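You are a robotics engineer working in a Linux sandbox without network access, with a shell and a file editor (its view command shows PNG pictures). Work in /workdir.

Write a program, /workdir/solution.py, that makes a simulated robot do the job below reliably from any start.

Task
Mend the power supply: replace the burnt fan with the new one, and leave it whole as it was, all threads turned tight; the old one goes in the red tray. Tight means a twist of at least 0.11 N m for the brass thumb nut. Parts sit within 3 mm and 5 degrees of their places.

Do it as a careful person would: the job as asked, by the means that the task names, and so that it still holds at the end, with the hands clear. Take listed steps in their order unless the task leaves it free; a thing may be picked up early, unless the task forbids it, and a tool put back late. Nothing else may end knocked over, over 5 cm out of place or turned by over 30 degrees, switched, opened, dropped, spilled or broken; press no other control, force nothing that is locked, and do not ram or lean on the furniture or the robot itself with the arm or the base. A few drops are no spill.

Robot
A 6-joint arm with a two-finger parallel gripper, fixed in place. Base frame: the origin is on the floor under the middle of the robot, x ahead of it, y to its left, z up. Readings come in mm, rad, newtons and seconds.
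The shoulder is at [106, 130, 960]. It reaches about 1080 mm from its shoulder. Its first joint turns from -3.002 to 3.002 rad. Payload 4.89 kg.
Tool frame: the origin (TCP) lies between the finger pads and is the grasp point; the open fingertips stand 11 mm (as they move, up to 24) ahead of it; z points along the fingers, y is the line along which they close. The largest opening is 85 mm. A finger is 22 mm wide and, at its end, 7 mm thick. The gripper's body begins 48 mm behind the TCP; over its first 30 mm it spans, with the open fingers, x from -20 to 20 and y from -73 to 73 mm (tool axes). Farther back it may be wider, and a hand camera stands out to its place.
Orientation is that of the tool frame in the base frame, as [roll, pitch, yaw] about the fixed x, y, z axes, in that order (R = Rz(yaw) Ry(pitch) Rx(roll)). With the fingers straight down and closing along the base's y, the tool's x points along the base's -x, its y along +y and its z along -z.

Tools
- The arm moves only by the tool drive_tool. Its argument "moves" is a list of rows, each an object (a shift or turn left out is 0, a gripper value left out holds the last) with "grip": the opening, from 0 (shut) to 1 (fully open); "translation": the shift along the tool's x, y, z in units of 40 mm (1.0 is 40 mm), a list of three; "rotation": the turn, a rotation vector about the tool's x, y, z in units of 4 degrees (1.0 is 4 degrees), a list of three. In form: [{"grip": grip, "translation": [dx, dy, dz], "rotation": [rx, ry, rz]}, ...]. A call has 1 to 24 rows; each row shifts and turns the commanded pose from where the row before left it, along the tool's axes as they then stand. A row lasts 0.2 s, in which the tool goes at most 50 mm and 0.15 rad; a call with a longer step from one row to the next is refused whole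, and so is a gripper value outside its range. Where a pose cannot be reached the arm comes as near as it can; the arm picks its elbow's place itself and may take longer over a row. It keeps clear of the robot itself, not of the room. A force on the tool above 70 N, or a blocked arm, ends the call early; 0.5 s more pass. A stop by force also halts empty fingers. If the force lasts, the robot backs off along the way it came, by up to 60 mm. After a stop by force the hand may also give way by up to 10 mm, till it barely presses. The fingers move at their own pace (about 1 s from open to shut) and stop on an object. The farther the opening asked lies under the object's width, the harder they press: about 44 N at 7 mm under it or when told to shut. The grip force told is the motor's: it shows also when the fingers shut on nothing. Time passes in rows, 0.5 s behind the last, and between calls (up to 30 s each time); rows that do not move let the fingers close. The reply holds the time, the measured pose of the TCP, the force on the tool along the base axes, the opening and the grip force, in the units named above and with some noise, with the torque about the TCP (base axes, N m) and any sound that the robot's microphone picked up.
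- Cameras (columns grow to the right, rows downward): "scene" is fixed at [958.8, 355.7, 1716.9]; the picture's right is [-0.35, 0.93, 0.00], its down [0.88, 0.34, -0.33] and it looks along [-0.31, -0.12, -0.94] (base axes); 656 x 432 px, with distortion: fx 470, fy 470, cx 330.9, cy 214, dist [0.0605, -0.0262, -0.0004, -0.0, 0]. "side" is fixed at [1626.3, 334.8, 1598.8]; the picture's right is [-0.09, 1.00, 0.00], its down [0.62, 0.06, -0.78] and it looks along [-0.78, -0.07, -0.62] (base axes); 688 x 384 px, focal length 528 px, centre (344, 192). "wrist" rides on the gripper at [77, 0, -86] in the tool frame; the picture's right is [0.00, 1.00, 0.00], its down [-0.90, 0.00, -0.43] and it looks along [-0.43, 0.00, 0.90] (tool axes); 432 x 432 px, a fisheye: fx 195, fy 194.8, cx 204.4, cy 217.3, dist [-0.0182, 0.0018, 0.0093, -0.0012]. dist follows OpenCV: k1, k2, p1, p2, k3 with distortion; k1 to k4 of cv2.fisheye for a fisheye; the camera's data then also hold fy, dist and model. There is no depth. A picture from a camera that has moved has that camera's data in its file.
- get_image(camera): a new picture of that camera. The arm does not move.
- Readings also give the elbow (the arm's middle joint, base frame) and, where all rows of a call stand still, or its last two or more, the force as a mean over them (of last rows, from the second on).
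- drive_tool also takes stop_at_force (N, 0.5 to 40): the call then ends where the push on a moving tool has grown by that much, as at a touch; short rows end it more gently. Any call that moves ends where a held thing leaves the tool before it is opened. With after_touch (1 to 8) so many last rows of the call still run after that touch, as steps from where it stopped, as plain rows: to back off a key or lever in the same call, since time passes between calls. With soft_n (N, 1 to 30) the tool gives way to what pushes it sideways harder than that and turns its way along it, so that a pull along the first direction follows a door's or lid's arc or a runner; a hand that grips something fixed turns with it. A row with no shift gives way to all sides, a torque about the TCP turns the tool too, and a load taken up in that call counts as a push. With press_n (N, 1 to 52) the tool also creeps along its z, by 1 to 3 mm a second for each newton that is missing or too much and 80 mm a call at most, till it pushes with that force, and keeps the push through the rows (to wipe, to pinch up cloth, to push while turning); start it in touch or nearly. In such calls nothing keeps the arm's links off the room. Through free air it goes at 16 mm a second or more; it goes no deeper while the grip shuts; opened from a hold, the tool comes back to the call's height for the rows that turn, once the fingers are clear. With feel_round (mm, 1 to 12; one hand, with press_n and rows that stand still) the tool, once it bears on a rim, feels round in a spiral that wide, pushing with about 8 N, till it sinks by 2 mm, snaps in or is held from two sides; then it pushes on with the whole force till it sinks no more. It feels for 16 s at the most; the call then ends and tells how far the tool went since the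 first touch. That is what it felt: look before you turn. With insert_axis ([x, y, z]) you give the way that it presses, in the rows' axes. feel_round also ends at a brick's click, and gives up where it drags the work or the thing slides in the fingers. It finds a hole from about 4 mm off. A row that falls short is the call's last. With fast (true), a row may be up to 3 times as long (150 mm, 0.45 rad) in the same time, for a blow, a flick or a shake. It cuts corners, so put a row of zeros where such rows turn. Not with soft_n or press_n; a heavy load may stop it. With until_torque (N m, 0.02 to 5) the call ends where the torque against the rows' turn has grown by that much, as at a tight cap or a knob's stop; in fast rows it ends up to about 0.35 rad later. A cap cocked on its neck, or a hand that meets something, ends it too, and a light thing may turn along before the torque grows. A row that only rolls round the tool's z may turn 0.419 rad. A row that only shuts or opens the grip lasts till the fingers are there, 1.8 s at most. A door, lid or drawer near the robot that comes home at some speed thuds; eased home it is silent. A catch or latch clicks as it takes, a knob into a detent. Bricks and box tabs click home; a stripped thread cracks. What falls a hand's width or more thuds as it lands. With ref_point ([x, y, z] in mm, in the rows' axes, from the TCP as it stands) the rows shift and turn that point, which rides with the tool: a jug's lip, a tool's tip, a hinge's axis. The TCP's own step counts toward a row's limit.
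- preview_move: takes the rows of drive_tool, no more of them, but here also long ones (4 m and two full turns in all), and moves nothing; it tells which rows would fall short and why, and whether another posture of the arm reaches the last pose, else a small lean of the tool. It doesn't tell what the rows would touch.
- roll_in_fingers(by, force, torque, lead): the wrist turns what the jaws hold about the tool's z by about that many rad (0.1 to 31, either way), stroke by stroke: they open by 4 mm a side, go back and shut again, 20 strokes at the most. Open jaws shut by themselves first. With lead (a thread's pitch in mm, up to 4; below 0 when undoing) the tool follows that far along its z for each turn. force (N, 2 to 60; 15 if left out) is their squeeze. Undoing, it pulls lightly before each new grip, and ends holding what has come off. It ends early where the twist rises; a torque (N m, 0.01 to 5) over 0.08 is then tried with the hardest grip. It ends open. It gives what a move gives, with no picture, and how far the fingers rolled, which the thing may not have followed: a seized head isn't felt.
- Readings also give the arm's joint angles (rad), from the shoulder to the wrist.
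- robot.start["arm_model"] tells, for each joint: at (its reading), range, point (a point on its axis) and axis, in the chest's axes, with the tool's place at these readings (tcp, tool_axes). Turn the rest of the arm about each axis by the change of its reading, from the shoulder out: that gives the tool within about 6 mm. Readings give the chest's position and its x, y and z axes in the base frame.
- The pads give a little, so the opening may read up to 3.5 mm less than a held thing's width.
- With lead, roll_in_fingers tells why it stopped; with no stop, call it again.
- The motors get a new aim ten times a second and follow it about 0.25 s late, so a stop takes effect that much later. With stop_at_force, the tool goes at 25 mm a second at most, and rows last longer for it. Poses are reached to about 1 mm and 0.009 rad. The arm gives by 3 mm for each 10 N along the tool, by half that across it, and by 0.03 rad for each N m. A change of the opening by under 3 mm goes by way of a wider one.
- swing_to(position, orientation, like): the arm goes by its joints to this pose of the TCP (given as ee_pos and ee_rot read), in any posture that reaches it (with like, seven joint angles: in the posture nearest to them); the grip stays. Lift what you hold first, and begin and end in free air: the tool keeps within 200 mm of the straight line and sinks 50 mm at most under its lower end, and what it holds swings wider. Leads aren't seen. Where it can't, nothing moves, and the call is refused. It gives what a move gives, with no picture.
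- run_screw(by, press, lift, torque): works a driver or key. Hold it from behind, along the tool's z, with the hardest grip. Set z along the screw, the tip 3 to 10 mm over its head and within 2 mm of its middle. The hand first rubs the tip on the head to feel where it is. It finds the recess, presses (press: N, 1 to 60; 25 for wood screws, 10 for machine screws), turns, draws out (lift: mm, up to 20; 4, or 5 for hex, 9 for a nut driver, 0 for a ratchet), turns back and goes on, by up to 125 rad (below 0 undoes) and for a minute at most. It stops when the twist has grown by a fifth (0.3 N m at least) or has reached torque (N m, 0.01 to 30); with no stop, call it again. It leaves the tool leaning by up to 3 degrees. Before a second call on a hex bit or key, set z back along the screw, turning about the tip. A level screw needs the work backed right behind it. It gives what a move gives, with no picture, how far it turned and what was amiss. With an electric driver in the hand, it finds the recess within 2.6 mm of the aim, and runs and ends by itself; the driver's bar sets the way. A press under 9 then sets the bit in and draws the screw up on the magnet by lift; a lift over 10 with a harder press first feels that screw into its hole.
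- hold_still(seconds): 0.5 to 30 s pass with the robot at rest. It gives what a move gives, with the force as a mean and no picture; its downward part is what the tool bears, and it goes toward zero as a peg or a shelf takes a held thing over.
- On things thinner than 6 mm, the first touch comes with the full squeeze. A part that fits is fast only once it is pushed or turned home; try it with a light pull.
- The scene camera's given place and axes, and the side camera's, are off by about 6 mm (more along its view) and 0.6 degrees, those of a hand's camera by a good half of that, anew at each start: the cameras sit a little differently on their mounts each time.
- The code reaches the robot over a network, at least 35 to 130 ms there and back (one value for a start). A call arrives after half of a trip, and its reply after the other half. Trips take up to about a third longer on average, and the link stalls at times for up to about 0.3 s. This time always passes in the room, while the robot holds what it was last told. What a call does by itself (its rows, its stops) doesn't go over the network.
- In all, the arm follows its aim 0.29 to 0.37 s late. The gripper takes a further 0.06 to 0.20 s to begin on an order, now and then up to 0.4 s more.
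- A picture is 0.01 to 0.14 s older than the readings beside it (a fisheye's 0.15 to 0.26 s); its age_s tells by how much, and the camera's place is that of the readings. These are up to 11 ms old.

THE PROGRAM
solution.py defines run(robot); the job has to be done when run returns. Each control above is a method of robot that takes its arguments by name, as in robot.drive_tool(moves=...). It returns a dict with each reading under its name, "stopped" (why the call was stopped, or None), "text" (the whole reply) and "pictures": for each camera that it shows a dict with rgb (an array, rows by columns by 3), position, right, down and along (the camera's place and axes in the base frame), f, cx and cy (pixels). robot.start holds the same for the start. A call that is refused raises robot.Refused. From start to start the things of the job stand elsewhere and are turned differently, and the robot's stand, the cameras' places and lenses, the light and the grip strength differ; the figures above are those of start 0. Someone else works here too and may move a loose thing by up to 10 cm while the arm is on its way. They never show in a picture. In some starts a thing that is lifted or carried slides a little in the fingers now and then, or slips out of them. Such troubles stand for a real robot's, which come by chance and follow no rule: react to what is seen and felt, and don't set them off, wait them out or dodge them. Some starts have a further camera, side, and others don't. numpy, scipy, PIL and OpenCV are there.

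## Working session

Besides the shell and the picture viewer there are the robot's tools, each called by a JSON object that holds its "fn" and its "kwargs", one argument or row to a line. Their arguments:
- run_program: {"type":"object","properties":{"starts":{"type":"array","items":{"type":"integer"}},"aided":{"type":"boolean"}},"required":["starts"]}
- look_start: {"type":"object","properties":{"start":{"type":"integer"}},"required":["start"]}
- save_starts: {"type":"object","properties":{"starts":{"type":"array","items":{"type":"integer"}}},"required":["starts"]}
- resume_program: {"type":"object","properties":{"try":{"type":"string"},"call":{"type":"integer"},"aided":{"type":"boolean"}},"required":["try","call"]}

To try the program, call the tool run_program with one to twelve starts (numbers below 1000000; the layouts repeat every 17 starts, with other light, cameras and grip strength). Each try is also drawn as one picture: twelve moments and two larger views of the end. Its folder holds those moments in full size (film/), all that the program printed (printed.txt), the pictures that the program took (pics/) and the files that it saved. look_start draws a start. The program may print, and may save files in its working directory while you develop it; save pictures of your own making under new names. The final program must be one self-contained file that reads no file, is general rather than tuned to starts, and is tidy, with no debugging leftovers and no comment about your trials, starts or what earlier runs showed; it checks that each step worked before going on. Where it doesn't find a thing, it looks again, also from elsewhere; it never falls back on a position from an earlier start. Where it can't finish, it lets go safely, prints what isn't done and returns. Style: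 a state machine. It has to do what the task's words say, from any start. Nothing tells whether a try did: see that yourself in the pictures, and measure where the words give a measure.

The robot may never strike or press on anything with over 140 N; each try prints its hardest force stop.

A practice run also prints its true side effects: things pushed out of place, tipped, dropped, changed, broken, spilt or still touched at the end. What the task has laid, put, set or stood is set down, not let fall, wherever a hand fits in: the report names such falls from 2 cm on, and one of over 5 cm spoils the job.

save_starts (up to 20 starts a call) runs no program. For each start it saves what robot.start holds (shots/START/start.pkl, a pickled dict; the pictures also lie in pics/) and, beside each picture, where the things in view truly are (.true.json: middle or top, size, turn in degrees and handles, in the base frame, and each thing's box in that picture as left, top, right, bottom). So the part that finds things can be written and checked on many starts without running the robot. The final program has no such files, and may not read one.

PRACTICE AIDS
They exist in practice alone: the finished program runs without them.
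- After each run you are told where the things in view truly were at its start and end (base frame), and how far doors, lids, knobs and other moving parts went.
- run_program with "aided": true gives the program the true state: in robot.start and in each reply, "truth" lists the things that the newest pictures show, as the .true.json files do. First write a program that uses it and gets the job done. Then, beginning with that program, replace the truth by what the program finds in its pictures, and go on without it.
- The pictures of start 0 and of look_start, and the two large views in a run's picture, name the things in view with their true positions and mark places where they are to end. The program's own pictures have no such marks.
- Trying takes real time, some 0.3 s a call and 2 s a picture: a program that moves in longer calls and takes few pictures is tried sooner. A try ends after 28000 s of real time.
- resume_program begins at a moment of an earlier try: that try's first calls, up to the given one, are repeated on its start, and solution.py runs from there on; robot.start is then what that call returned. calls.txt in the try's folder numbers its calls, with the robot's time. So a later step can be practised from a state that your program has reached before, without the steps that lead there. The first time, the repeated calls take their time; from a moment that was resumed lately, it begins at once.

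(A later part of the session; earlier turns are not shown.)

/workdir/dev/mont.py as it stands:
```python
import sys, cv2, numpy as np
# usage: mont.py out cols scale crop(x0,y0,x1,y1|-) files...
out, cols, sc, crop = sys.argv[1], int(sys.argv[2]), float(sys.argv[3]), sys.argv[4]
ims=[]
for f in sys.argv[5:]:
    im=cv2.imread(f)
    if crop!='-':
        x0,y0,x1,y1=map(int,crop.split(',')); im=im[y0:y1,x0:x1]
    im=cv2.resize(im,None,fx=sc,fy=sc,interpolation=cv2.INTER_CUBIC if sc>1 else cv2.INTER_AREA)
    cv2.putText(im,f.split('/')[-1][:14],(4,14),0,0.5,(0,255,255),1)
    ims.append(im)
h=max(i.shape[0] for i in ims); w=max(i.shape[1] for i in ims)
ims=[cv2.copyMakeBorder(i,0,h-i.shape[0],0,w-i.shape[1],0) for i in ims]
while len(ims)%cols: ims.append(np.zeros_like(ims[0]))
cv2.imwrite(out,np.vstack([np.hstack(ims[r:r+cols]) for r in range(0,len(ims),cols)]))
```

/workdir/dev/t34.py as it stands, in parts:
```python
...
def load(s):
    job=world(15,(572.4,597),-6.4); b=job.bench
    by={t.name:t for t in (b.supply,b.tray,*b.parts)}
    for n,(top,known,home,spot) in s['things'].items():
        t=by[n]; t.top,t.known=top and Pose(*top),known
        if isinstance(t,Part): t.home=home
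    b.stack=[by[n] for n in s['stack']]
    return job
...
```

{"fn": "run_program", "kwargs": {
  "starts": [68,69,70,71,72,73,74,75,76,77,78,79],
  "aided": false
}}

```text
start 68: the program ran to its end; ended at 1157 s after 391 calls; force stops 0; side effects: none; picture: runs/040_start68/film.png
truly, at the start (base frame, mm): power supply module middle [740.0, 479.0, 791.0], turned -21.0 degrees; new fan middle [584.0, 534.0, 760.0], turned -41.0 degrees; blue fan guard middle [779.0, 464.0, 822.0], turned -21.0 degrees; brass thumb nut middle [753.0, 452.0, 832.0], turned -21.0 degrees; brass thumb nut middle [805.0, 475.0, 832.0], turned -21.0 degrees; burnt fan middle [779.0, 464.0, 808.0], turned -21.0 degrees; red tray top [881.0, 386.0, 754.0], turned -50.0 degrees
truly, at the end (base frame, mm): power supply module middle [740.0, 479.0, 791.0], turned -21.0 degrees; new fan middle [779.0, 465.0, 808.0], turned -111.0 degrees; blue fan guard middle [780.0, 464.0, 822.0], turned -21.0 degrees; brass thumb nut middle [754.0, 452.0, 832.0], turned 118.0 degrees; brass thumb nut middle [805.0, 475.0, 832.0], turned 122.0 degrees; burnt fan middle [879.0, 384.0, 764.0], turned 40.0 degrees; red tray top [881.0, 386.0, 754.0], turned -50.0 degrees; red tray middle [881.0, 386.0, 761.0], turned -50.0 degrees; soldering station plug middle [1068.0, 523.0, 792.0], turned -45.0 degrees; iron cord middle [893.0, 650.0, 755.0]; soldering station cord middle [1040.0, 599.0, 765.0]; solder reel middle [823.0, 713.0, 761.0], turned 45.0 degrees; soldering iron middle [794.0, 787.0, 789.0], turned 45.0 degrees; station power switch middle [1049.0, 747.0, 809.0], turned to -12.0 degrees (shut -12.0, open 12.0); brass wool tip cleaner middle [897.0,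 786.0, 763.0], turned -45.0 degrees; iron stand middle [802.0, 795.0, 779.0], turned -45.0 degrees
truly, parts that move: station power switch turns from -12 (shut) to 12 (open) degrees: -12 at the start, -12 to -12 on the way, -12 at the end; top grey drawer unit drawer slides from 0 (shut) to 455 (open) mm: 0 at the start, 0 to 0 on the way, 0 at the end; temperature dial turns from -125 (shut) to 125 (open) degrees: -125 at the start, -125 to -125 on the way, -125 at the end
Done; the nuts bore 0.17 and 0.18 N m.

start 69: the program ran to its end; ended at 1183 s after 400 calls; force stops 0; side effects: none; picture: runs/040_start69/film.png
truly, at the start (base frame, mm): power supply module middle [717.0, 519.0, 791.0], turned -48.0 degrees; new fan middle [497.0, 603.0, 760.0], turned -44.0 degrees; blue fan guard middle [745.0, 488.0, 822.0], turned -48.0 degrees; brass thumb nut middle [717.0, 490.0, 832.0], turned -48.0 degrees; brass thumb nut middle [773.0, 487.0, 832.0], turned -48.0 degrees; burnt fan middle [745.0, 488.0, 808.0], turned -48.0 degrees; red tray top [855.0, 419.0, 754.0], turned -29.0 degrees
truly, at the end (base frame, mm): power supply module middle [715.0, 518.0, 791.0], turned -49.0 degrees; new fan middle [742.0, 487.0, 808.0], turned -139.0 degrees; blue fan guard middle [742.0, 486.0, 822.0], turned -49.0 degrees; brass thumb nut middle [715.0, 488.0, 832.0], turned 101.0 degrees; brass thumb nut middle [771.0, 485.0, 832.0], turned 90.0 degrees; burnt fan middle [854.0, 419.0, 764.0], turned 61.0 degrees; red tray top [855.0, 419.0, 754.0], turned -29.0 degrees; red tray middle [855.0, 419.0, 761.0], turned -29.0 degrees; soldering station plug middle [997.0, 523.0, 792.0], turned -45.0 degrees; iron cord middle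 [822.0, 650.0, 755.0]; soldering station cord middle [969.0, 599.0, 765.0]; solder reel middle [752.0, 713.0, 761.0], turned 45.0 degrees; soldering iron middle [723.0, 787.0, 789.0], turned 45.0 degrees; station power switch middle [979.0, 747.0, 809.0], turned to -12.0 degrees (shut -12.0, open 12.0); brass wool tip cleaner middle [826.0, 786.0, 763.0], turned -45.0 degrees; temperature dial middle [953.0, 768.0, 774.0], turned to -125.0 degrees (shut -125.0, open 125.0)
truly, parts that move: station power switch turns from -12 (shut) to 12 (open) degrees: -12 at the start, -12 to -12 on the way, -12 at the end; temperature dial turns from -125 (shut) to 125 (open) degrees: -125 at the start, -125 to -125 on the way, -125 at the end; top grey drawer unit drawer slides from 0 (shut) to 455 (open) mm: 0 at the start, 0 to 0 on the way, 0 at the end
Done; the nuts bore 0.18 and 0.17 N m.

start 70: the program ran to its end; ended at 1211 s after 395 calls; force stops 0; side effects: none; picture: runs/040_start70/film.png
truly, at the start (base frame, mm): power supply module middle [659.0, 522.0, 791.0], turned -44.0 degrees; new fan middle [566.0, 644.0, 760.0], turned -134.0 degrees; blue fan guard middle [689.0, 493.0, 822.0], turned -44.0 degrees; brass thumb nut middle [661.0, 492.0, 832.0], turned -44.0 degrees; brass thumb nut middle [717.0, 493.0, 832.0], turned -44.0 degrees; burnt fan middle [689.0, 493.0, 808.0], turned -44.0 degrees; red tray top [722.0, 349.0, 754.0], turned -41.0 degrees
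truly, at the end (base frame, mm): power supply module middle [659.0, 521.0, 791.0], turned -45.0 degrees; new fan middle [688.0, 492.0, 808.0], turned 135.0 degrees; blue fan guard middle [688.0, 492.0, 822.0], turned -45.0 degrees; brass thumb nut middle [660.0, 491.0, 832.0], turned 97.0 degrees; brass thumb nut middle [717.0, 491.0, 832.0], turned 96.0 degrees; burnt fan middle [722.0, 346.0, 764.0], turned 49.0 degrees; red tray top [722.0, 349.0, 754.0], turned -41.0 degrees; red tray middle [722.0, 349.0, 761.0], turned -41.0 degrees; soldering station plug middle [926.0, 523.0, 792.0], turned -45.0 degrees; iron cord middle [751.0, 650.0, 755.0]; soldering station cord middle [898.0, 599.0, 765.0]; solder reel middle [681.0, 713.0, 761.0], turned 45.0 degrees; station power switch middle [908.0, 747.0, 809.0], turned to -12.0 degrees (shut -12.0, open 12.0); soldering iron middle [652.0, 787.0, 789.0], turned 45.0 degrees; brass wool tip cleaner middle [755.0, 786.0, 763.0], turned -45.0 degrees; temperature dial middle [882.0, 768.0, 774.0], turned to -125.0 degrees (shut -125.0, open 125.0)
truly, parts that move: station power switch turns from -12 (shut) to 12 (open) degrees: -12 at the start, -12 to -12 on the way, -12 at the end; temperature dial turns from -125 (shut) to 125 (open) degrees: -125 at the start, -125 to -125 on the way, -125 at the end; top grey drawer unit drawer slides from 0 (shut) to 455 (open) mm: 0 at the start, 0 to 0 on the way, 0 at the end
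Done; the nuts bore 0.18 and 0.17 N m.

start 71: the program ran to its end; ended at 1229 s after 406 calls; force stops 0; side effects: none; picture: runs/040_start71/film.png
truly, at the start (base frame, mm): power supply module middle [591.0, 567.0, 791.0], turned -31.0 degrees; new fan middle [404.0, 730.0, 760.0], turned 124.0 degrees; blue fan guard middle [628.0, 545.0, 822.0], turned -31.0 degrees; brass thumb nut middle [600.0, 538.0, 832.0], turned -31.0 degrees; brass thumb nut middle [655.0, 552.0, 832.0], turned -31.0 degrees; burnt fan middle [628.0, 545.0, 808.0], turned -31.0 degrees; red tray top [702.0, 398.0, 754.0], turned -30.0 degrees; red tray middle [702.0, 398.0, 761.0], turned -30.0 degrees
truly, at the end (base frame, mm): power supply module middle [592.0, 565.0, 791.0], turned -32.0 degrees; new fan middle [627.0, 543.0, 808.0], turned -32.0 degrees; blue fan guard middle [628.0, 543.0, 822.0], turned -32.0 degrees; brass thumb nut middle [600.0, 537.0, 832.0], turned 107.0 degrees; brass thumb nut middle [655.0, 550.0, 832.0], turned 113.0 degrees; burnt fan middle [702.0, 396.0, 764.0], turned 60.0 degrees; red tray top [702.0, 398.0, 754.0], turned -30.0 degrees; red tray middle [702.0, 398.0, 761.0], turned -30.0 degrees; soldering station plug middle [926.0, 594.0, 792.0], turned -45.0 degrees; iron cord middle [751.0, 720.0, 755.0]; soldering station cord middle [898.0, 669.0, 765.0]; solder reel middle [681.0, 783.0, 761.0], turned 45.0 degrees; soldering iron middle [652.0, 857.0, 789.0], turned 45.0 degrees; brass wool tip cleaner middle [755.0, 857.0, 763.0], turned -45.0 degrees; station power switch middle [908.0, 817.0, 809.0], turned to -12.0 degrees (shut -12.0, open 12.0); iron stand middle [660.0, 865.0, 779.0], turned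 -45.0 degrees
truly, parts that move: station power switch turns from -12 (shut) to 12 (open) degrees: -12 at the start, -12 to -12 on the way, -12 at the end; top grey drawer unit drawer slides from 0 (shut) to 455 (open) mm: 0 at the start, 0 to 0 on the way, 0 at the end; temperature dial turns from -125 (shut) to 125 (open) degrees: -125 at the start, -125 to -125 on the way, -125 at the end
FIT: the fingers did not get the new fan
Done; the nuts bore 0.19 and 0.19 N m.

start 72: the program ran to its end; ended at 1211 s after 393 calls; force stops 0; side effects: none; picture: runs/040_start72/film.png
truly, at the start (base frame, mm): power supply module middle [673.0, 532.0, 791.0], turned -28.0 degrees; new fan middle [496.0, 723.0, 760.0], turned 47.0 degrees; blue fan guard middle [711.0, 512.0, 822.0], turned -28.0 degrees; brass thumb nut middle [683.0, 504.0, 832.0], turned -28.0 degrees; brass thumb nut middle [738.0, 520.0, 832.0], turned -28.0 degrees; burnt fan middle [711.0, 512.0, 808.0], turned -28.0 degrees; red tray top [783.0, 399.0, 754.0], turned -45.0 degrees
truly, at the end (base frame, mm): power supply module middle [673.0, 530.0, 791.0], turned -29.0 degrees; new fan middle [710.0, 509.0, 808.0], turned -29.0 degrees; blue fan guard middle [710.0, 510.0, 822.0], turned -29.0 degrees; brass thumb nut middle [682.0, 502.0, 832.0], turned 114.0 degrees; brass thumb nut middle [737.0, 518.0, 832.0], turned 115.0 degrees; burnt fan middle [783.0, 400.0, 764.0], turned 46.0 degrees; red tray top [784.0, 399.0, 754.0], turned -45.0 degrees; red tray middle [784.0, 399.0, 761.0], turned -45.0 degrees; soldering station plug middle [962.0, 559.0, 792.0], turned -45.0 degrees; iron cord middle [786.0, 685.0, 755.0]; soldering station cord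 middle [933.0, 634.0, 765.0]; solder reel middle [717.0, 748.0, 761.0], turned 45.0 degrees; station power switch middle [943.0, 782.0, 809.0], turned to -12.0 degrees (shut -12.0, open 12.0); soldering iron middle [688.0, 822.0, 789.0], turned 45.0 degrees; brass wool tip cleaner middle [791.0, 822.0, 763.0], turned -45.0 degrees; temperature dial middle [917.0, 803.0, 774.0], turned to -125.0 degrees (shut -125.0, open 125.0)
truly, parts that move: station power switch turns from -12 (shut) to 12 (open) degrees: -12 at the start, -12 to -12 on the way, -12 at the end; temperature dial turns from -125 (shut) to 125 (open) degrees: -125 at the start, -125 to -125 on the way, -125 at the end; top grey drawer unit drawer slides from 0 (shut) to 455 (open) mm: 0 at the start, 0 to 0 on the way, 0 at the end
Done; the nuts bore 0.18 and 0.18 N m.

start 73: the program ran to its end; ended at 1152 s after 361 calls; force stops 0; side effects: none; picture: runs/040_start73/film.png
truly, at the start (base frame, mm): power supply module middle [577.0, 544.0, 791.0], turned -49.0 degrees; new fan middle [524.0, 698.0, 760.0], turned 86.0 degrees; blue fan guard middle [605.0, 512.0, 822.0], turned -49.0 degrees; brass thumb nut middle [576.0, 514.0, 832.0], turned -49.0 degrees; brass thumb nut middle [633.0, 510.0, 832.0], turned -49.0 degrees; burnt fan middle [605.0, 512.0, 808.0], turned -49.0 degrees; red tray top [785.0, 456.0, 754.0], turned -47.0 degrees
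truly, at the end (base frame, mm): power supply module middle [577.0, 542.0, 791.0], turned -50.0 degrees; new fan middle [604.0, 510.0, 808.0], turned -49.0 degrees; blue fan guard middle [604.0, 510.0, 822.0], turned -49.0 degrees; brass thumb nut middle [576.0, 513.0, 832.0], turned 92.0 degrees; brass thumb nut middle [633.0, 508.0, 832.0], turned 100.0 degrees; burnt fan middle [784.0, 455.0, 764.0], turned 43.0 degrees; red tray top [785.0, 456.0, 754.0], turned -47.0 degrees; red tray middle [785.0, 456.0, 761.0], turned -47.0 degrees; soldering station plug middle [926.0, 594.0, 792.0], turned -45.0 degrees; iron cord middle [751.0, 720.0, 755.0]; soldering station cord middle [898.0, 669.0, 765.0]; solder reel middle [681.0, 783.0, 761.0], turned 45.0 degrees; soldering iron middle [652.0, 857.0, 789.0], turned 45.0 degrees
truly, parts that move: top grey drawer unit drawer slides from 0 (shut) to 455 (open) mm: 0 at the start, 0 to 0 on the way, 0 at the end; station power switch turns from -12 (shut) to 12 (open) degrees: -12 at the start, -12 to -12 on the way, -12 at the end; temperature dial turns from -125 (shut) to 125 (open) degrees: -125 at the start, -125 to -125 on the way, -125 at the end
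Done; the nuts bore 0.17 and 0.19 N m.

start 74: the program ran to its end; ended at 1270 s after 412 calls; force stops 0; side effects: none; picture: runs/040_start74/film.png
truly, at the start (base frame, mm): power supply module middle [908.0, -87.0, 791.0], turned -128.0 degrees; new fan middle [939.0, 168.0, 760.0], turned 42.0 degrees; blue fan guard middle [882.0, -120.0, 822.0], turned -128.0 degrees; brass thumb nut middle [878.0, -92.0, 832.0], turned -128.0 degrees; brass thumb nut middle [885.0, -148.0, 832.0], turned -128.0 degrees; burnt fan middle [882.0, -120.0, 808.0], turned -128.0 degrees; red tray top [939.0, -278.0, 754.0], turned -87.0 degrees
truly, at the end (base frame, mm): power supply module middle [906.0, -86.0, 791.0], turned -129.0 degrees; new fan middle [879.0, -119.0, 808.0], turned -129.0 degrees; blue fan guard middle [880.0, -119.0, 822.0], turned -129.0 degrees; brass thumb nut middle [877.0, -91.0, 832.0], turned 13.0 degrees; brass thumb nut middle [883.0, -147.0, 832.0], turned 16.0 degrees; burnt fan middle [938.0, -279.0, 764.0], turned 3.0 degrees; red tray top [939.0, -278.0, 754.0], turned -87.0 degrees; red tray middle [939.0, -278.0, 761.0], turned -87.0 degrees; iron cord middle [1140.0, -72.0, 755.0]; soldering station plug middle [1175.0, -285.0, 792.0], turned -90.0 degrees; solder reel middle [1136.0, 22.0, 761.0], turned 0.0 degrees; soldering station cord middle [1208.0, -212.0, 765.0]; soldering iron middle [1168.0, 95.0, 789.0], turned 0.0 degrees
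truly, parts that move: station power switch turns from -12 (shut) to 12 (open) degrees: -12 at the start, -12 to -12 on the way, -12 at the end; top grey drawer unit drawer slides from 0 (shut) to 455 (open) mm: 0 at the start, 0 to 0 on the way, 0 at the end; temperature dial turns from -125 (shut) to 125 (open) degrees: -125 at the start, -125 to -125 on the way, -125 at the end
Done; the nuts bore 0.18 and 0.17 N m.

start 75: the program ran to its end; ended at 1241 s after 391 calls; force stops 0; side effects: none; picture: runs/040_start75/film.png
truly, at the start (base frame, mm): power supply module middle [592.0, 570.0, 791.0], turned -55.0 degrees; new fan middle [527.0, 734.0, 760.0], turned -108.0 degrees; blue fan guard middle [616.0, 536.0, 822.0], turned -55.0 degrees; brass thumb nut middle [588.0, 541.0, 832.0], turned -55.0 degrees; brass thumb nut middle [644.0, 531.0, 832.0], turned -55.0 degrees; burnt fan middle [616.0, 536.0, 808.0], turned -55.0 degrees; red tray top [759.0, 459.0, 754.0], turned -29.0 degrees
truly, at the end (base frame, mm): power supply module middle [593.0, 569.0, 791.0], turned -55.0 degrees; new fan middle [617.0, 535.0, 808.0], turned -145.0 degrees; blue fan guard middle [618.0, 535.0, 822.0], turned -55.0 degrees; brass thumb nut middle [589.0, 540.0, 832.0], turned 84.0 degrees; brass thumb nut middle [645.0, 530.0, 832.0], turned 87.0 degrees; burnt fan middle [759.0, 457.0, 764.0], turned 61.0 degrees; red tray top [759.0, 459.0, 754.0], turned -29.0 degrees; red tray middle [759.0, 459.0, 761.0], turned -29.0 degrees; soldering station plug middle [926.0, 594.0, 792.0], turned -45.0 degrees; iron cord middle [751.0, 721.0, 755.0]; soldering station cord middle [898.0, 670.0, 765.0]; solder reel middle [681.0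, 784.0, 761.0], turned 45.0 degrees; soldering iron middle [652.0, 858.0, 789.0], turned 45.0 degrees; iron stand middle [660.0, 866.0, 779.0], turned -45.0 degrees; brass wool tip cleaner middle [755.0, 857.0, 763.0], turned -45.0 degrees; station power switch middle [908.0, 818.0, 809.0], turned to -12.0 degrees (shut -12.0, open 12.0)
truly, parts that move: station power switch turns from -12 (shut) to 12 (open) degrees: -12 at the start, -12 to -12 on the way, -12 at the end; top grey drawer unit drawer slides from 0 (shut) to 455 (open) mm: 0 at the start, 0 to 0 on the way, 0 at the end; temperature dial turns from -125 (shut) to 125 (open) degrees: -125 at the start, -125 to -125 on the way, -125 at the end
FIT: the fingers did not get the new fan
Done; the nuts bore 0.19 and 0.17 N m.

start 76: the program ran to its end; ended at 1202 s after 395 calls; force stops 0; side effects: none; picture: runs/040_start76/film.png
truly, at the start (base frame, mm): power supply module middle [706.0, 430.0, 791.0], turned -54.0 degrees; new fan middle [486.0, 627.0, 760.0], turned 84.0 degrees; blue fan guard middle [731.0, 396.0, 822.0], turned -54.0 degrees; brass thumb nut middle [703.0, 400.0, 832.0], turned -54.0 degrees; brass thumb nut middle [759.0, 392.0, 832.0], turned -54.0 degrees; burnt fan middle [731.0, 396.0, 808.0], turned -54.0 degrees; red tray top [847.0, 335.0, 754.0], turned -42.0 degrees
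truly, at the end (base frame, mm): power supply module middle [706.0, 429.0, 791.0], turned -53.0 degrees; new fan middle [732.0, 395.0, 808.0], turned -53.0 degrees; blue fan guard middle [732.0, 395.0, 822.0], turned -53.0 degrees; brass thumb nut middle [704.0, 399.0, 832.0], turned 89.0 degrees; brass thumb nut middle [760.0, 391.0, 832.0], turned 89.0 degrees; burnt fan middle [847.0, 334.0, 764.0], turned 48.0 degrees; red tray top [847.0, 335.0, 754.0], turned -42.0 degrees; red tray middle [847.0, 335.0, 761.0], turned -42.0 degrees; soldering station plug middle [1032.0, 488.0, 792.0], turned -45.0 degrees; iron cord middle [857.0, 614.0, 755.0]; soldering station cord middle [1004.0, 563.0, 765.0]; solder reel middle [787.0, 677.0, 761.0], turned 45.0 degrees; soldering iron middle [758.0, 751.0, 789.0], turned 45.0 degrees
truly, parts that move: top grey drawer unit drawer slides from 0 (shut) to 455 (open) mm: 0 at the start, 0 to 0 on the way, 0 at the end; station power switch turns from -12 (shut) to 12 (open) degrees: -12 at the start, -12 to -12 on the way, -12 at the end; temperature dial turns from -125 (shut) to 125 (open) degrees: -125 at the start, -125 to -125 on the way, -125 at the end
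Done; the nuts bore 0.17 and 0.17 N m.

start 77: the program ran to its end; ended at 1175 s after 371 calls; force stops 0; side effects: none; picture: runs/040_start77/film.png
truly, at the start (base frame, mm): power supply module middle [543.0, 513.0, 791.0], turned -31.0 degrees; new fan middle [452.0, 759.0, 760.0], turned -32.0 degrees; blue fan guard middle [579.0, 491.0, 822.0], turned -31.0 degrees; brass thumb nut middle [552.0, 484.0, 832.0], turned -31.0 degrees; brass thumb nut middle [607.0, 498.0, 832.0], turned -31.0 degrees; burnt fan middle [579.0, 491.0, 808.0], turned -31.0 degrees; red tray top [723.0, 441.0, 754.0], turned -55.0 degrees
truly, at the end (base frame, mm): power supply module middle [544.0, 511.0, 791.0], turned -32.0 degrees; new fan middle [580.0, 488.0, 808.0], turned -122.0 degrees; blue fan guard middle [580.0, 488.0, 822.0], turned -32.0 degrees; brass thumb nut middle [552.0, 482.0, 832.0], turned 117.0 degrees; brass thumb nut middle [608.0, 495.0, 832.0], turned 115.0 degrees; burnt fan middle [722.0, 440.0, 764.0], turned 35.0 degrees; red tray top [723.0, 441.0, 754.0], turned -55.0 degrees; red tray middle [723.0, 441.0, 761.0], turned -55.0 degrees; soldering station plug middle [891.0, 559.0, 792.0], turned -45.0 degrees; iron cord middle [716.0, 685.0, 755.0]; soldering station cord middle [863.0, 634.0, 765.0]; solder reel middle [646.0, 748.0, 761.0], turned 45.0 degrees; soldering iron middle [617.0, 822.0, 789.0], turned 45.0 degrees; brass wool tip cleaner middle [720.0, 822.0, 763.0], turned -45.0 degrees; station power switch middle [873.0, 782.0, 809.0], turned to -12.0 degrees (shut -12.0, open 12.0); iron stand middle [625.0, 830.0, 779.0], turned -45.0 degrees
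truly, parts that move: station power switch turns from -12 (shut) to 12 (open) degrees: -12 at the start, -12 to -12 on the way, -12 at the end; top grey drawer unit drawer slides from 0 (shut) to 455 (open) mm: 0 at the start, 0 to 0 on the way, 0 at the end; temperature dial turns from -125 (shut) to 125 (open) degrees: -125 at the start, -125 to -125 on the way, -125 at the end
Done; the nuts bore 0.18 and 0.17 N m.

start 78: the program ran to its end; ended at 1217 s after 375 calls; force stops 0; side effects: none; picture: runs/040_start78/film.png
truly, at the start (base frame, mm): power supply module middle [689.0, 575.0, 791.0], turned -49.0 degrees; new fan middle [536.0, 686.0, 760.0], turned -27.0 degrees; blue fan guard middle [717.0, 544.0, 822.0], turned -49.0 degrees; brass thumb nut middle [688.0, 546.0, 832.0], turned -49.0 degrees; brass thumb nut middle [745.0, 542.0, 832.0], turned -49.0 degrees; burnt fan middle [717.0, 544.0, 808.0], turned -49.0 degrees; red tray top [788.0, 420.0, 754.0], turned -48.0 degrees
truly, at the end (base frame, mm): power supply module middle [688.0, 575.0, 791.0], turned -50.0 degrees; new fan middle [714.0, 543.0, 808.0], turned -140.0 degrees; blue fan guard middle [714.0, 542.0, 822.0], turned -50.0 degrees; brass thumb nut middle [687.0, 545.0, 832.0], turned 96.0 degrees; brass thumb nut middle [743.0, 540.0, 832.0], turned 92.0 degrees; burnt fan middle [787.0, 418.0, 764.0], turned 42.0 degrees; red tray top [788.0, 420.0, 754.0], turned -48.0 degrees; red tray middle [788.0, 420.0, 761.0], turned -48.0 degrees; soldering station plug middle [997.0, 594.0, 792.0], turned -45.0 degrees; iron cord middle [822.0, 720.0, 755.0]; soldering station cord middle [969.0, 669.0, 765.0]; solder reel middle [752.0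, 783.0, 761.0], turned 45.0 degrees; soldering iron middle [723.0, 857.0, 789.0], turned 45.0 degrees; station power switch middle [979.0, 817.0, 809.0], turned to -12.0 degrees (shut -12.0, open 12.0); brass wool tip cleaner middle [826.0, 857.0, 763.0], turned -45.0 degrees; iron stand middle [731.0, 865.0, 779.0], turned -45.0 degrees
truly, parts that move: temperature dial turns from -125 (shut) to 125 (open) degrees: -125 at the start, -125 to -125 on the way, -125 at the end; station power switch turns from -12 (shut) to 12 (open) degrees: -12 at the start, -12 to -12 on the way, -12 at the end
Done; the nuts bore 0.17 and 0.19 N m.

start 79: the program ran to its end; ended at 1155 s after 401 calls; force stops 0; side effects: none; picture: runs/040_start79/film.png
truly, at the start (base frame, mm): power supply module middle [568.0, 531.0, 791.0], turned -22.0 degrees; new fan middle [421.0, 669.0, 760.0], turned -20.0 degrees; blue fan guard middle [607.0, 516.0, 822.0], turned -22.0 degrees; brass thumb nut middle [581.0, 505.0, 832.0], turned -22.0 degrees; brass thumb nut middle [633.0, 527.0, 832.0], turned -22.0 degrees; burnt fan middle [607.0, 516.0, 808.0], turned -22.0 degrees; red tray top [694.0, 385.0, 754.0], turned -55.0 degrees; red tray middle [694.0, 385.0, 761.0], turned -55.0 degrees
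truly, at the end (base frame, mm): power supply module middle [567.0, 529.0, 791.0], turned -24.0 degrees; new fan middle [605.0, 512.0, 808.0], turned -114.0 degrees; blue fan guard middle [604.0, 512.0, 822.0], turned -24.0 degrees; brass thumb nut middle [579.0, 502.0, 832.0], turned 119.0 degrees; brass thumb nut middle [631.0, 523.0, 832.0], turned 121.0 degrees; burnt fan middle [695.0, 384.0, 764.0], turned 35.0 degrees; red tray top [694.0, 385.0, 754.0], turned -55.0 degrees; red tray middle [694.0, 385.0, 761.0], turned -55.0 degrees; soldering station plug middle [891.0, 559.0, 792.0], turned -45.0 degrees; iron cord middle [715.0, 685.0, 755.0]; soldering station cord middle [863.0, 634.0, 765.0]; solder reel middle [646.0, 748.0, 761.0], turned 45.0 degrees; soldering iron middle [617.0, 822.0, 789.0], turned 45.0 degrees; station power switch middle [872.0, 782.0, 809.0], turned to -12.0 degrees (shut -12.0, open 12.0); brass wool tip cleaner middle [720.0, 822.0, 763.0], turned -45.0 degrees; iron stand middle [625.0, 830.0, 779.0], turned -45.0 degrees
truly, parts that move: station power switch turns from -12 (shut) to 12 (open) degrees: -12 at the start, -12 to -12 on the way, -12 at the end; top grey drawer unit drawer slides from 0 (shut) to 455 (open) mm: 0 at the start, 0 to 0 on the way, 0 at the end; temperature dial turns from -125 (shut) to 125 (open) degrees: -125 at the start, -125 to -125 on the way, -125 at the end
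Done; the nuts bore 0.18 and 0.17 N m.
```

```bash
cd /workdir; python3 - <<'EOF'
import glob,cv2,numpy as np
ims=[]
for s in range(68,80):
    f=sorted(glob.glob(f'runs/040_start{s}/pics/*wrist.png'))[-1]
    im=cv2.imread(f)[0:330,40:370].copy(); cv2.putText(im,str(s),(4,18),0,0.7,(0,255,255),2); ims.append(im)
cv2.imwrite('v/a.png',np.vstack([np.hstack(ims[r:r+4]) for r in (0,4,8)]))
EOF
cat dev/t22.py; ls runs/040_start71
```

```text
exec(open('dev/t2.py').read())
import glob,sys
for d in sorted(glob.glob(f'runs/{sys.argv[1]}_start*'),key=lambda s:int(s.split('start')[1])):
    S=shots(d[5:]); out=[]; last=None
    for k,v in enumerate(S):
        for t in v.truth:
            if t['name'].startswith('power sup'):
                c=(*t['centre'][:2],t['yaw'])
                if c!=last: out.append(f"t{v.t:.0f}:{c[0]:.0f},{c[1]:.0f},{c[2]:.0f}")
                last=c
    print(d[9:],' '.join(out))
calls.txt
film
film.png
pics
printed.txt
solution.py
```

View /workdir/v/a.png

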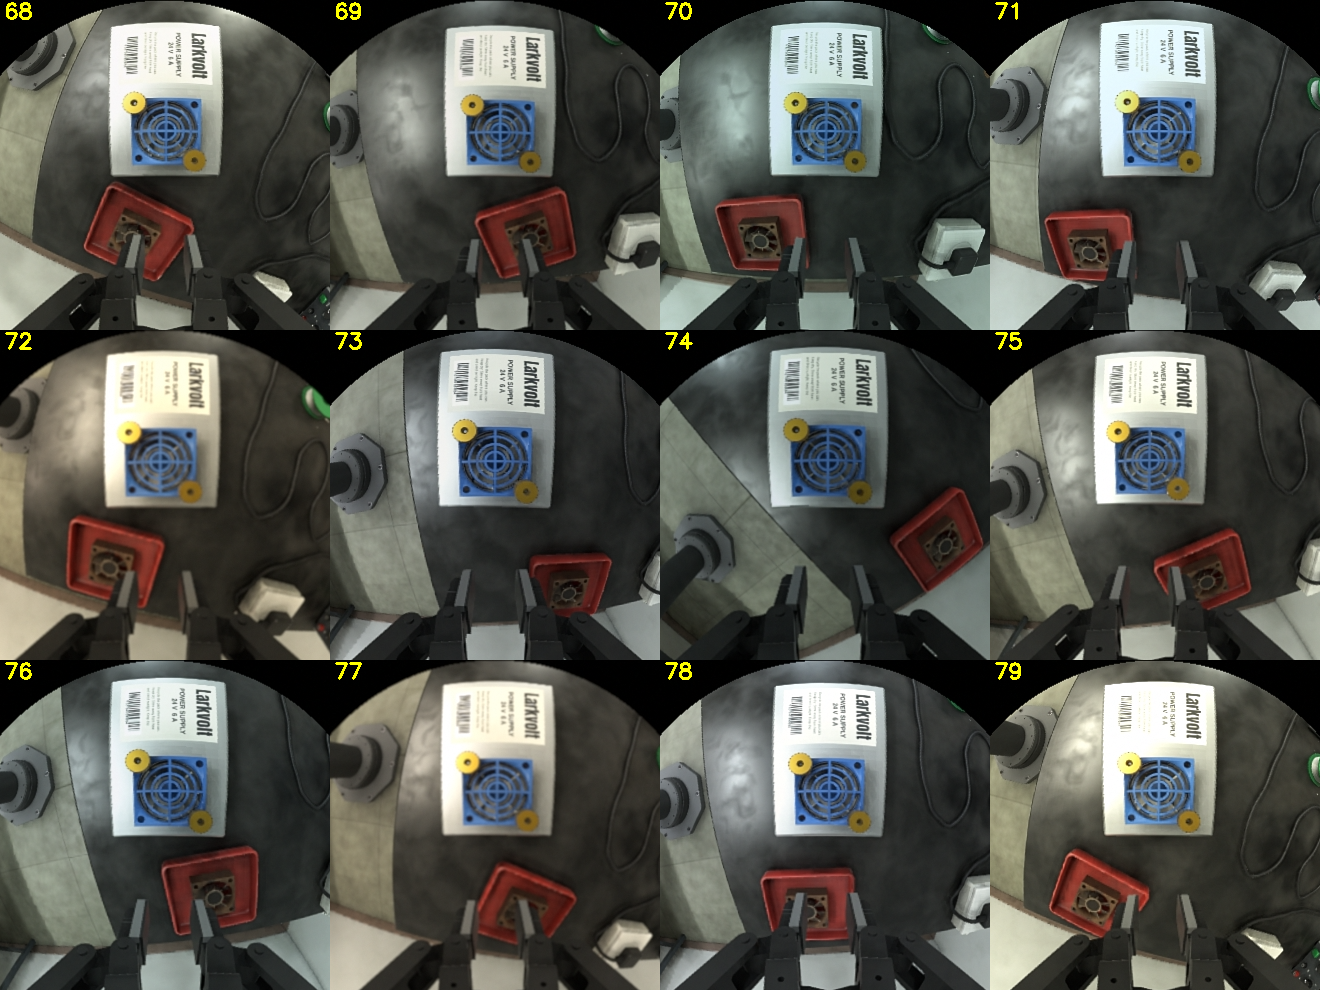

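```bash
cd /workdir && python3 - <<'EOF'
import numpy as np
# supply, fan, guard, nut, nut at start and at end (from the report)
D={68:([740,479,-21],[779,464],[753,452],[805,475],[740,479,-21],[779,465,-111],[780,464,-21],[754,452],[805,475]),
69:([717,519,-48],[745,488],[717,490],[773,487],[715,518,-49],[742,487,-139],[742,486,-49],[715,488],[771,485]),
70:([659,522,-44],[689,493],[661,492],[717,493],[659,521,-45],[688,492,135],[688,492,-45],[660,491],[717,491]),
71:([591,567,-31],[628,545],[600,538],[655,552],[592,565,-32],[627,543,-32],[628,543,-32],[600,537],[655,550]),
72:([673,532,-28],[711,512],[683,504],[738,520],[673,530,-29],[710,509,-29],[710,510,-29],[682,502],[737,518]),
73:([577,544,-49],[605,512],[576,514],[633,510],[577,542,-50],[604,510,-49],[604,510,-49],[576,513],[633,508]),
74:([908,-87,-128],[882,-120],[878,-92],[885,-148],[906,-86,-129],[879,-119,-129],[880,-119,-129],[877,-91],[883,-147]),
75:([592,570,-55],[616,536],[588,541],[644,531],[593,569,-55],[617,535,-145],[618,535,-55],[589,540],[645,530]),
76:([706,430,-54],[731,396],[703,400],[759,392],[706,429,-53],[732,395,-53],[732,395,-53],[704,399],[760,391]),
77:([543,513,-31],[579,491],[552,484],[607,498],[544,511,-32],[580,488,-122],[580,488,-32],[552,482],[608,495]),
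78:([689,575,-49],[717,544],[688,546],[745,542],[688,575,-50],[714,543,-140],[714,542,-50],[687,545],[743,540]),
79:([568,531,-22],[607,516],[581,505],[633,527],[567,529,-24],[605,512,-114],[604,512,-24],[579,502],[631,523])}
def loc(s,p):
    a=np.radians(s[2]); d=np.array(p[:2])-s[:2]; return np.array([np.cos(a)*d[0]+np.sin(a)*d[1],-np.sin(a)*d[0]+np.cos(a)*d[1]])
for k,(s0,f0,a0,b0,s1,f1,g1,a1,b1) in D.items():
    rel=[np.linalg.norm(loc(s1,q)-loc(s0,p)) for p,q in ((f0,f1),(f0,g1),(a0,a1),(b0,b1))]
    ab=[np.linalg.norm(np.array(q[:2])-p) for p,q in ((f0,f1),(f0,g1),(a0,a1),(b0,b1))]
    print(k,'on supply %.1f'%max(rel),'world %.1f'%max(ab),'yaw',(f1[2]-s1[2]+45)%90-45,g1[2]-s1[2])
EOF
python3 dev/t22.py 014 | cut -c1-260; for s in 71 75; do grep -n get_image runs/040_start$s/calls.txt | awk '$2>540 && $2<700' | cut -d: -f2 | tr '\n' ';'; echo; done
```

```text
68 on supply 1.0 world 1.0 yaw 0 0
69 on supply 1.1 world 3.6 yaw 0 0
70 on supply 0.7 world 2.0 yaw 0 0
71 on supply 1.7 world 2.2 yaw 0 0
72 on supply 1.4 world 3.2 yaw 0 0
73 on supply 1.1 world 2.2 yaw 1 1
74 on supply 1.2 world 3.2 yaw 0 0
75 on supply 1.0 world 2.2 yaw 0 0
76 on supply 1.0 world 1.4 yaw 0 0
77 on supply 0.5 world 3.2 yaw 0 0
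78 on supply 2.1 world 3.6 yaw 0 0
79 on supply 1.6 world 5.0 yaw 0 0
start1 t10:717,519,-48 t914:718,519,-49 t1070:718,518,-49
start3 t11:591,567,-31 t232:591,566,-31 t448:592,566,-31 t1056:591,566,-31
start6 t11:908,-87,-128 t232:907,-87,-128 t947:906,-87,-129 t1136:906,-86,-129
start7 t10:592,570,-55 t1036:593,569,-55
start8 t11:706,430,-54 t1060:706,429,-54
start10 t12:689,576,-49 t976:689,575,-49 t1188:689,575,-50
start11 t9:568,531,-22 t914:566,526,-26 t1114:566,523,-27
start12 t11:549,544,-71 t878:550,543,-71
start13 t9:712,498,-25 t468:713,498,-25 t884:712,494,-27 t1114:710,494,-28
start14 t10:641,512,-27 t237:641,512,-28 t460:641,511,-28 t885:642,511,-28 t1131:641,511,-28
start15 t12:572,597,-6
start19 t10:659,522,-44
139 541.3 s get_image;142 545.6 s get_image;149 562.1 s get_image;152 565.6 s get_image;155 572.3 s get_image;168 596.9 s get_image;171 601.8 s get_image;175 609.6 s get_image;184 639.1 s get_image;187 644.8 s get_image;223 695.2 s get_image;226 697.1 s get_image;229 699.6 s get_image;
132 548.5 s get_image;135 553.5 s get_image;142 571.1 s get_image;145 575.5 s get_image;148 580.6 s get_image;163 608.3 s get_image;166 613.4 s get_image;170 621.0 s get_image;178 651.3 s get_image;181 655.9 s get_image;207 697.5 s get_image;210 699.5 s get_image;
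```

```bash
cd /workdir && python3 dev/mont.py v/a.png 3 1.0 - runs/040_start71/pics/{155,171,175}_wrist.png runs/040_start75/pics/{148,166,170}_wrist.png; sed -n 155,186p runs/040_start71/calls.txt | tr '\n' ';'; grep -E 'STATE|fit (GUARD_FACE|VENT_FACE|NEW_FAN_FACE) \[0, 1, 5\]' runs/033_start32/log.txt | cut -c1-80 | grep -v choose
```

```text
155 572.3 s get_image;156 574.1 s drive_tool;157 575.8 s drive_tool;158 580.4 s drive_tool;159 581.3 s drive_tool;160 582.2 s drive_tool;161 583.1 s drive_tool;162 584.8 s drive_tool;163 586.5 s drive_tool;164 587.3 s drive_tool;165 592.2 s drive_tool;166 595.9 s drive_tool;167 596.8 s drive_tool;168 596.9 s get_image;169 600.9 s drive_tool;170 601.7 s drive_tool;171 601.8 s get_image;172 605.0 s drive_tool;173 608.6 s drive_tool;174 609.5 s drive_tool;175 609.6 s get_image;176 622.5 s drive_tool;177 624.5 s drive_tool;178 629.4 s drive_tool;179 630.3 s drive_tool;180 631.2 s drive_tool;181 633.3 s drive_tool;182 638.2 s drive_tool;183 639.1 s drive_tool;184 639.1 s get_image;185 643.9 s drive_tool;186 644.8 s drive_tool;STATE survey None 0.0
STATE calibrate None 18.6
STATE unscrew inner thumb nut 46.1
    fit GUARD_FACE [0, 1, 5] [613.96 593.65 826.09] -6.2 tilt 0.0 share 0.75 too
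STATE park inner thumb nut 252.3
STATE unscrew outer thumb nut 272.9
    fit GUARD_FACE [0, 1, 5] [614.09 593.35 826.09] -6.2 tilt 0.0 share 0.78 too
STATE park outer thumb nut 490.7
STATE park fan guard 511.6
    fit GUARD_FACE [0, 1, 5] [614.26 593.2  826.09] -6.2 tilt 0.0 share 0.82 too
    fit GUARD_FACE [0, 1, 5] [530.15 603.54 806.09] -6.7 tilt 0.0 share 0.78 too
STATE discard burnt fan 542.9
STATE fit new fan 583.2
    fit VENT_FACE [0, 1, 5] [614.31 593.29 798.09] -6.5 tilt 0.0 share 0.81 tool
    fit NEW_FAN_FACE [0, 1, 5] [431.45 794.49 770.09] -29.4 tilt 0.0 share 0.84 
    fit NEW_FAN_FACE [0, 1, 5] [614.7  593.7  818.09] -6.9 tilt 0.0 share 0.92 t
STATE fit fan guard 656.9
    fit NEW_FAN_FACE [0, 1, 5] [614.59 593.62 818.09] -6.8 tilt 0.0 share 0.87 t
    fit GUARD_FACE [0, 1, 5] [530.24 603.64 806.09] -6.8 tilt 0.0 share 0.75 too
    fit GUARD_FACE [0, 1, 5] [614.82 593.3  826.09] -7.6 tilt 0.0 share 0.82 too
STATE fit outer thumb nut 715.5
    fit GUARD_FACE [0, 1, 5] [614.66 593.38 826.09] -7.5 tilt 0.0 share 0.82 too
STATE tighten outer thumb nut 778.2
    fit GUARD_FACE [0, 1, 5] [615.06 593.89 826.09] -7.4 tilt 0.0 share 0.74 too
STATE fit inner thumb nut 957.1
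    fit GUARD_FACE [0, 1, 5] [615.24 593.81 826.09] -7.3 tilt 0.0 share 0.74 too
STATE tighten inner thumb nut 1019.6
    fit GUARD_FACE [0, 1, 5] [614.73 593.23 826.09] -7.7 tilt 0.0 share 0.71 too
STATE inspect None 1205.1
    fit GUARD_FACE [0, 1, 5] [614.92 593.25 826.09] -7.7 tilt 0.0 share 0.71 too[ WARN:0@0.006] global loadsave.cpp:275 findDecoder imread_('runs/040_start71/pics/155_wrist.png'): can't open/read file: check file path/integrity
Traceback (most recent call last):
  File "/workdir/dev/mont.py", line 9, in <module>
    im=cv2.resize(im,None,fx=sc,fy=sc,interpolation=cv2.INTER_CUBIC if sc>1 else cv2.INTER_AREA)
cv2.error: OpenCV(4.12.0) /io/opencv/modules/imgproc/src/resize.cpp:4208: error: (-215:Assertion failed) !ssize.empty() in function 'resize'
```

View /workdir/v/a.png

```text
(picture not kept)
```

```bash
cd /workdir && python3 - <<'EOF'
import glob,json,cv2,numpy as np
ims=[]
for s,calls in ((71,(155,171,175)),(75,(148,166,170))):
    fs=sorted(glob.glob(f'runs/040_start{s}/pics/*.png'))
    cs=[int(l.split()[0]) for l in open(f'runs/040_start{s}/calls.txt') if 'get_image' in l]
    fs=[f for f in fs if not f.split('/')[-1].startswith('000')]
    print(len(fs),len(cs))
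    for c in calls:
        f=fs[cs.index(c)]; d=json.load(open(f[:-4]+'.json')); print(s,c,f,np.round(d['position']))
        im=cv2.imread(f); cv2.putText(im,f'{s}/{c}',(4,18),0,0.7,(0,255,255),2); ims.append(im)
cv2.imwrite('v/b.png',np.vstack([np.hstack(ims[r:r+3]) for r in (0,3)]))
EOF
```

```text
51 51
71 155 runs/040_start71/pics/176_wrist.png [406. 730. 965.]
71 171 runs/040_start71/pics/193_wrist.png [ 405.  730. 1034.]
71 175 runs/040_start71/pics/197_wrist.png [314. 747. 964.]
51 51
75 148 runs/040_start75/pics/169_wrist.png [488. 678. 965.]
75 166 runs/040_start75/pics/189_wrist.png [ 488.  671. 1035.]
75 170 runs/040_start75/pics/193_wrist.png [419. 727. 966.]
```

View /workdir/v/b.png

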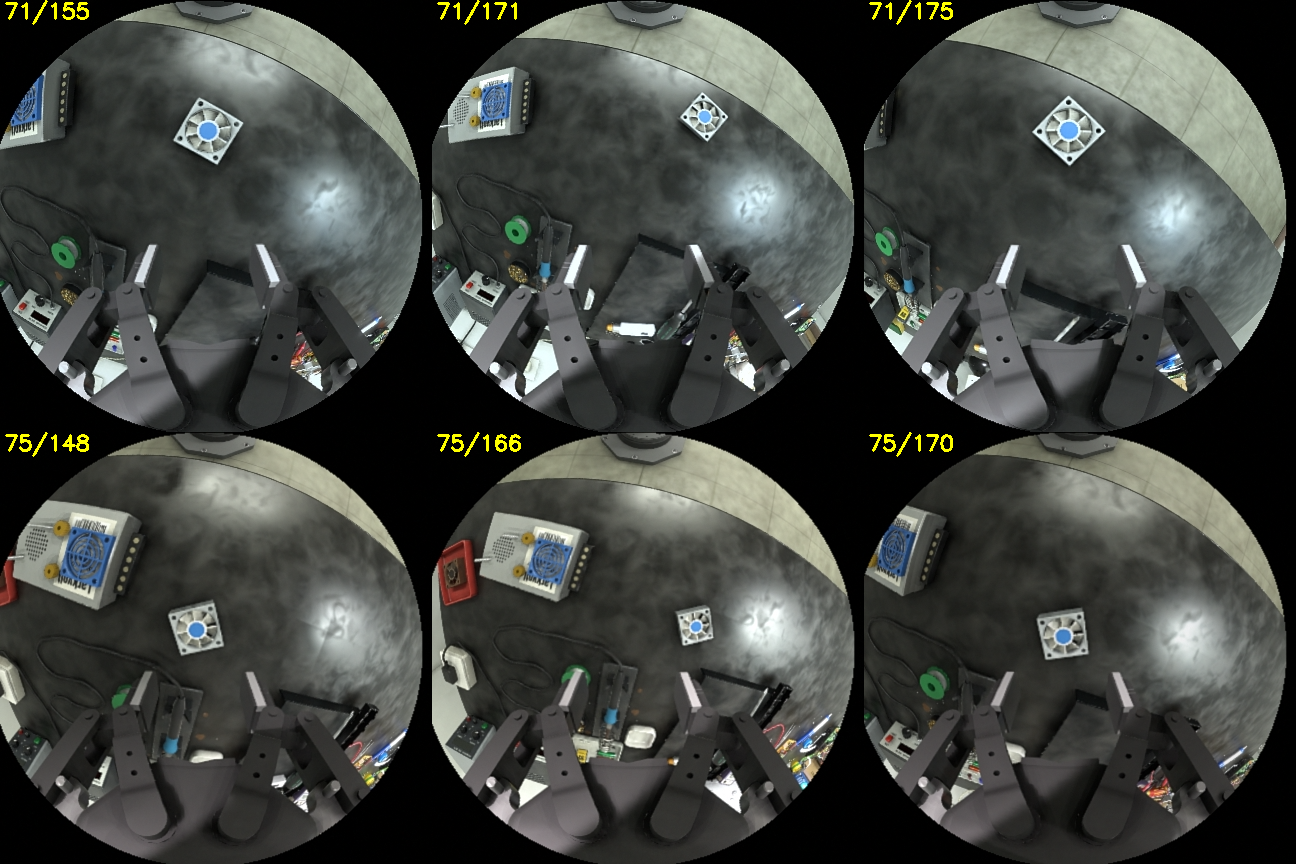

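```bash
cd /workdir; cat > dev/t36.py <<'EOF'
import pickle,glob,sys,numpy as np
np.set_printoptions(precision=1,suppress=True,linewidth=220)
def states(d):
    f=open(d+'/states.pkl','rb'); out=[]
    while True:
        try: out.append(pickle.load(f))
        except EOFError: return out
for d in sorted(glob.glob(f'runs/{sys.argv[1]}_start*')):
    ST=[s for s in states(d) if s['things']['outer thumb nut'][2]]
    rows=[];last=None;first=None
    for s in ST:
        p,R=s['things']['power supply'][0]; seat=p+R@[34.5,0,0]; yaw=np.degrees(np.arctan2(R[1,0],R[0,0]))
        if last is not None:
            dlt=(seat-last[0])@R
            if np.hypot(*dlt[:2])>0.6 or abs(yaw-last[1])>0.6: rows.append(f"t{s['time']:.0f} {str(s['part'])[:5]}{len(s['stack'])} ({dlt[0]:.1f},{dlt[1]:.1f},{yaw-last[1]:.1f})")
        if first is None: first=seat
        last=(seat,yaw)
    print(d[9:],'total %.1f'%np.linalg.norm(seat-first),' | '.join(rows))
EOF
python3 dev/t36.py 029; python3 dev/t36.py 018
```

```text
start40 total 4.1 t735 fan g2 (-0.1,-0.7,-0.1) | t967 outer3 (0.8,-0.7,-0.6) | t1210 inner4 (0.2,-1.6,-0.0)
start41 total 2.3 t671 new f1 (1.4,-0.2,-0.0) | t1228 inner4 (0.4,-0.6,-0.3)
start42 total 3.6 t255 inner3 (0.6,-0.6,0.1) | t584 burnt0 (0.0,-0.4,0.7) | t662 new f1 (0.6,-0.3,-0.4) | t1214 inner4 (-0.2,-1.7,-0.1)
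start43 total 3.8 t475 outer2 (0.5,-0.7,-0.3) | t655 new f1 (0.3,-0.6,0.4) | t1184 inner4 (0.4,-1.3,-0.4)
start44 total 3.0 t544 fan g1 (0.8,-0.5,-0.6) | t775 fan g2 (-0.1,0.6,-0.1) | t1010 outer3 (-0.6,-0.2,0.1) | t1253 inner4 (0.1,-1.6,-0.2)
start45 total 3.2 t448 outer2 (0.3,-1.0,-0.6) | t497 fan g1 (0.3,-0.9,-0.1) | t1138 inner4 (-0.7,-1.8,-0.9)
start46 total 2.7 t567 burnt0 (0.4,-0.5,0.2) | t700 fan g2 (-0.4,0.6,-0.2) | t934 outer3 (0.9,-0.4,-0.3) | t1164 inner4 (0.5,-1.0,-0.3)
start47 total 2.2 t941 outer3 (0.7,1.1,0.6)
start48 total 1.3 t247 inner3 (0.4,-0.5,0.2) | t710 fan g2 (0.2,0.9,0.1) | t1178 inner4 (-0.6,-1.8,-0.7)
start49 total 2.8 t468 outer2 (-0.0,-0.9,-0.3) | t522 fan g1 (0.4,-0.5,-0.4) | t643 new f1 (-0.8,-0.6,-0.1) | t718 fan g2 (1.4,-0.5,0.2) | t1192 inner4 (0.2,-0.9,-0.0)
start50 total 4.6 t467 outer2 (0.2,-0.6,-0.4) | t643 new f1 (-0.1,-1.0,0.5) | t943 outer3 (-0.0,-0.7,-0.7) | t1167 inner4 (0.6,-1.8,-1.2)
start51 total 0.9 t468 outer2 (-0.1,-0.7,-0.1) | t635 new f1 (0.5,-0.5,0.1) | t926 outer3 (0.2,0.8,0.2)
start17 total 1.6 t264 inner3 (0.1,-1.0,-0.7) | t640 new f1 (0.3,-1.0,0.0) | t711 fan g2 (1.0,0.0,-0.1) | t954 outer3 (-0.1,0.3,-0.8)
start18 total 3.1 t658 new f1 (0.5,-1.0,0.0) | t731 fan g2 (0.7,-0.2,-0.1) | t982 outer3 (0.3,-0.6,-0.5) | t1225 inner4 (-0.0,-1.4,-0.3)
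start21 total 2.2 t992 outer3 (0.4,1.1,0.5)
start22 total 2.2 t236 inner3 (0.3,0.6,-0.1) | t639 new f1 (0.4,-1.0,0.6) | t707 fan g2 (-0.1,0.4,-0.7) | t939 outer3 (0.4,-0.9,-0.7)
start23 total 2.3 t714 new f1 (0.6,-0.4,-0.3) | t1007 outer3 (0.6,0.5,0.4) | t1252 inner4 (0.5,-0.9,-0.3)
start24 total 4.4 t295 inner3 (-0.0,-0.6,0.1) | t527 outer2 (0.4,-0.5,-0.3) | t686 new f1 (-0.2,-1.4,-1.9) | t758 fan g2 (0.8,0.2,0.0) | t1005 outer3 (0.3,-0.6,1.9) | t1256 inner4 (-0.1,-0.8,-0.5)
start26 total 1.7 t637 new f1 (-0.3,-0.6,0.3) | t710 fan g2 (-0.4,0.6,-0.3) | t1165 inner4 (-1.0,-1.1,-0.4)
start27 total 2.4 t626 new f1 (0.6,-0.2,-0.1) | t918 outer3 (0.4,0.7,0.5)
start28 total 3.1 t229 inner3 (0.1,0.8,0.2) | t538 burnt0 (0.1,-0.1,-0.8) | t614 new f1 (0.8,0.4,0.3) | t918 outer3 (0.3,1.0,1.7)
start32 total 0.4 t659 new f1 (-0.1,0.8,0.0)
start33 total 0.3 t249 inner3 (0.6,0.4,0.2) | t501 outer2 (0.5,-0.7,-0.1) | t651 new f1 (-0.3,0.2,-0.6)
start36 total 1.9 t720 fan g2 (0.7,-0.2,-0.1) | t950 outer3 (0.5,-0.1,-0.7)
```

```bash
cd /workdir && cmp solution.py runs/040_start79/solution.py && echo "identical to the tested file" && cat runs/040_start*/printed.txt | sort | uniq -c
```

```text
identical to the tested file
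      1 Done; the nuts bore 0.17 and 0.17 N m.
      1 Done; the nuts bore 0.17 and 0.18 N m.
      2 Done; the nuts bore 0.17 and 0.19 N m.
      5 Done; the nuts bore 0.18 and 0.17 N m.
      1 Done; the nuts bore 0.18 and 0.18 N m.
      1 Done; the nuts bore 0.19 and 0.17 N m.
      1 Done; the nuts bore 0.19 and 0.19 N m.
      2 FIT: the fingers did not get the new fan
```

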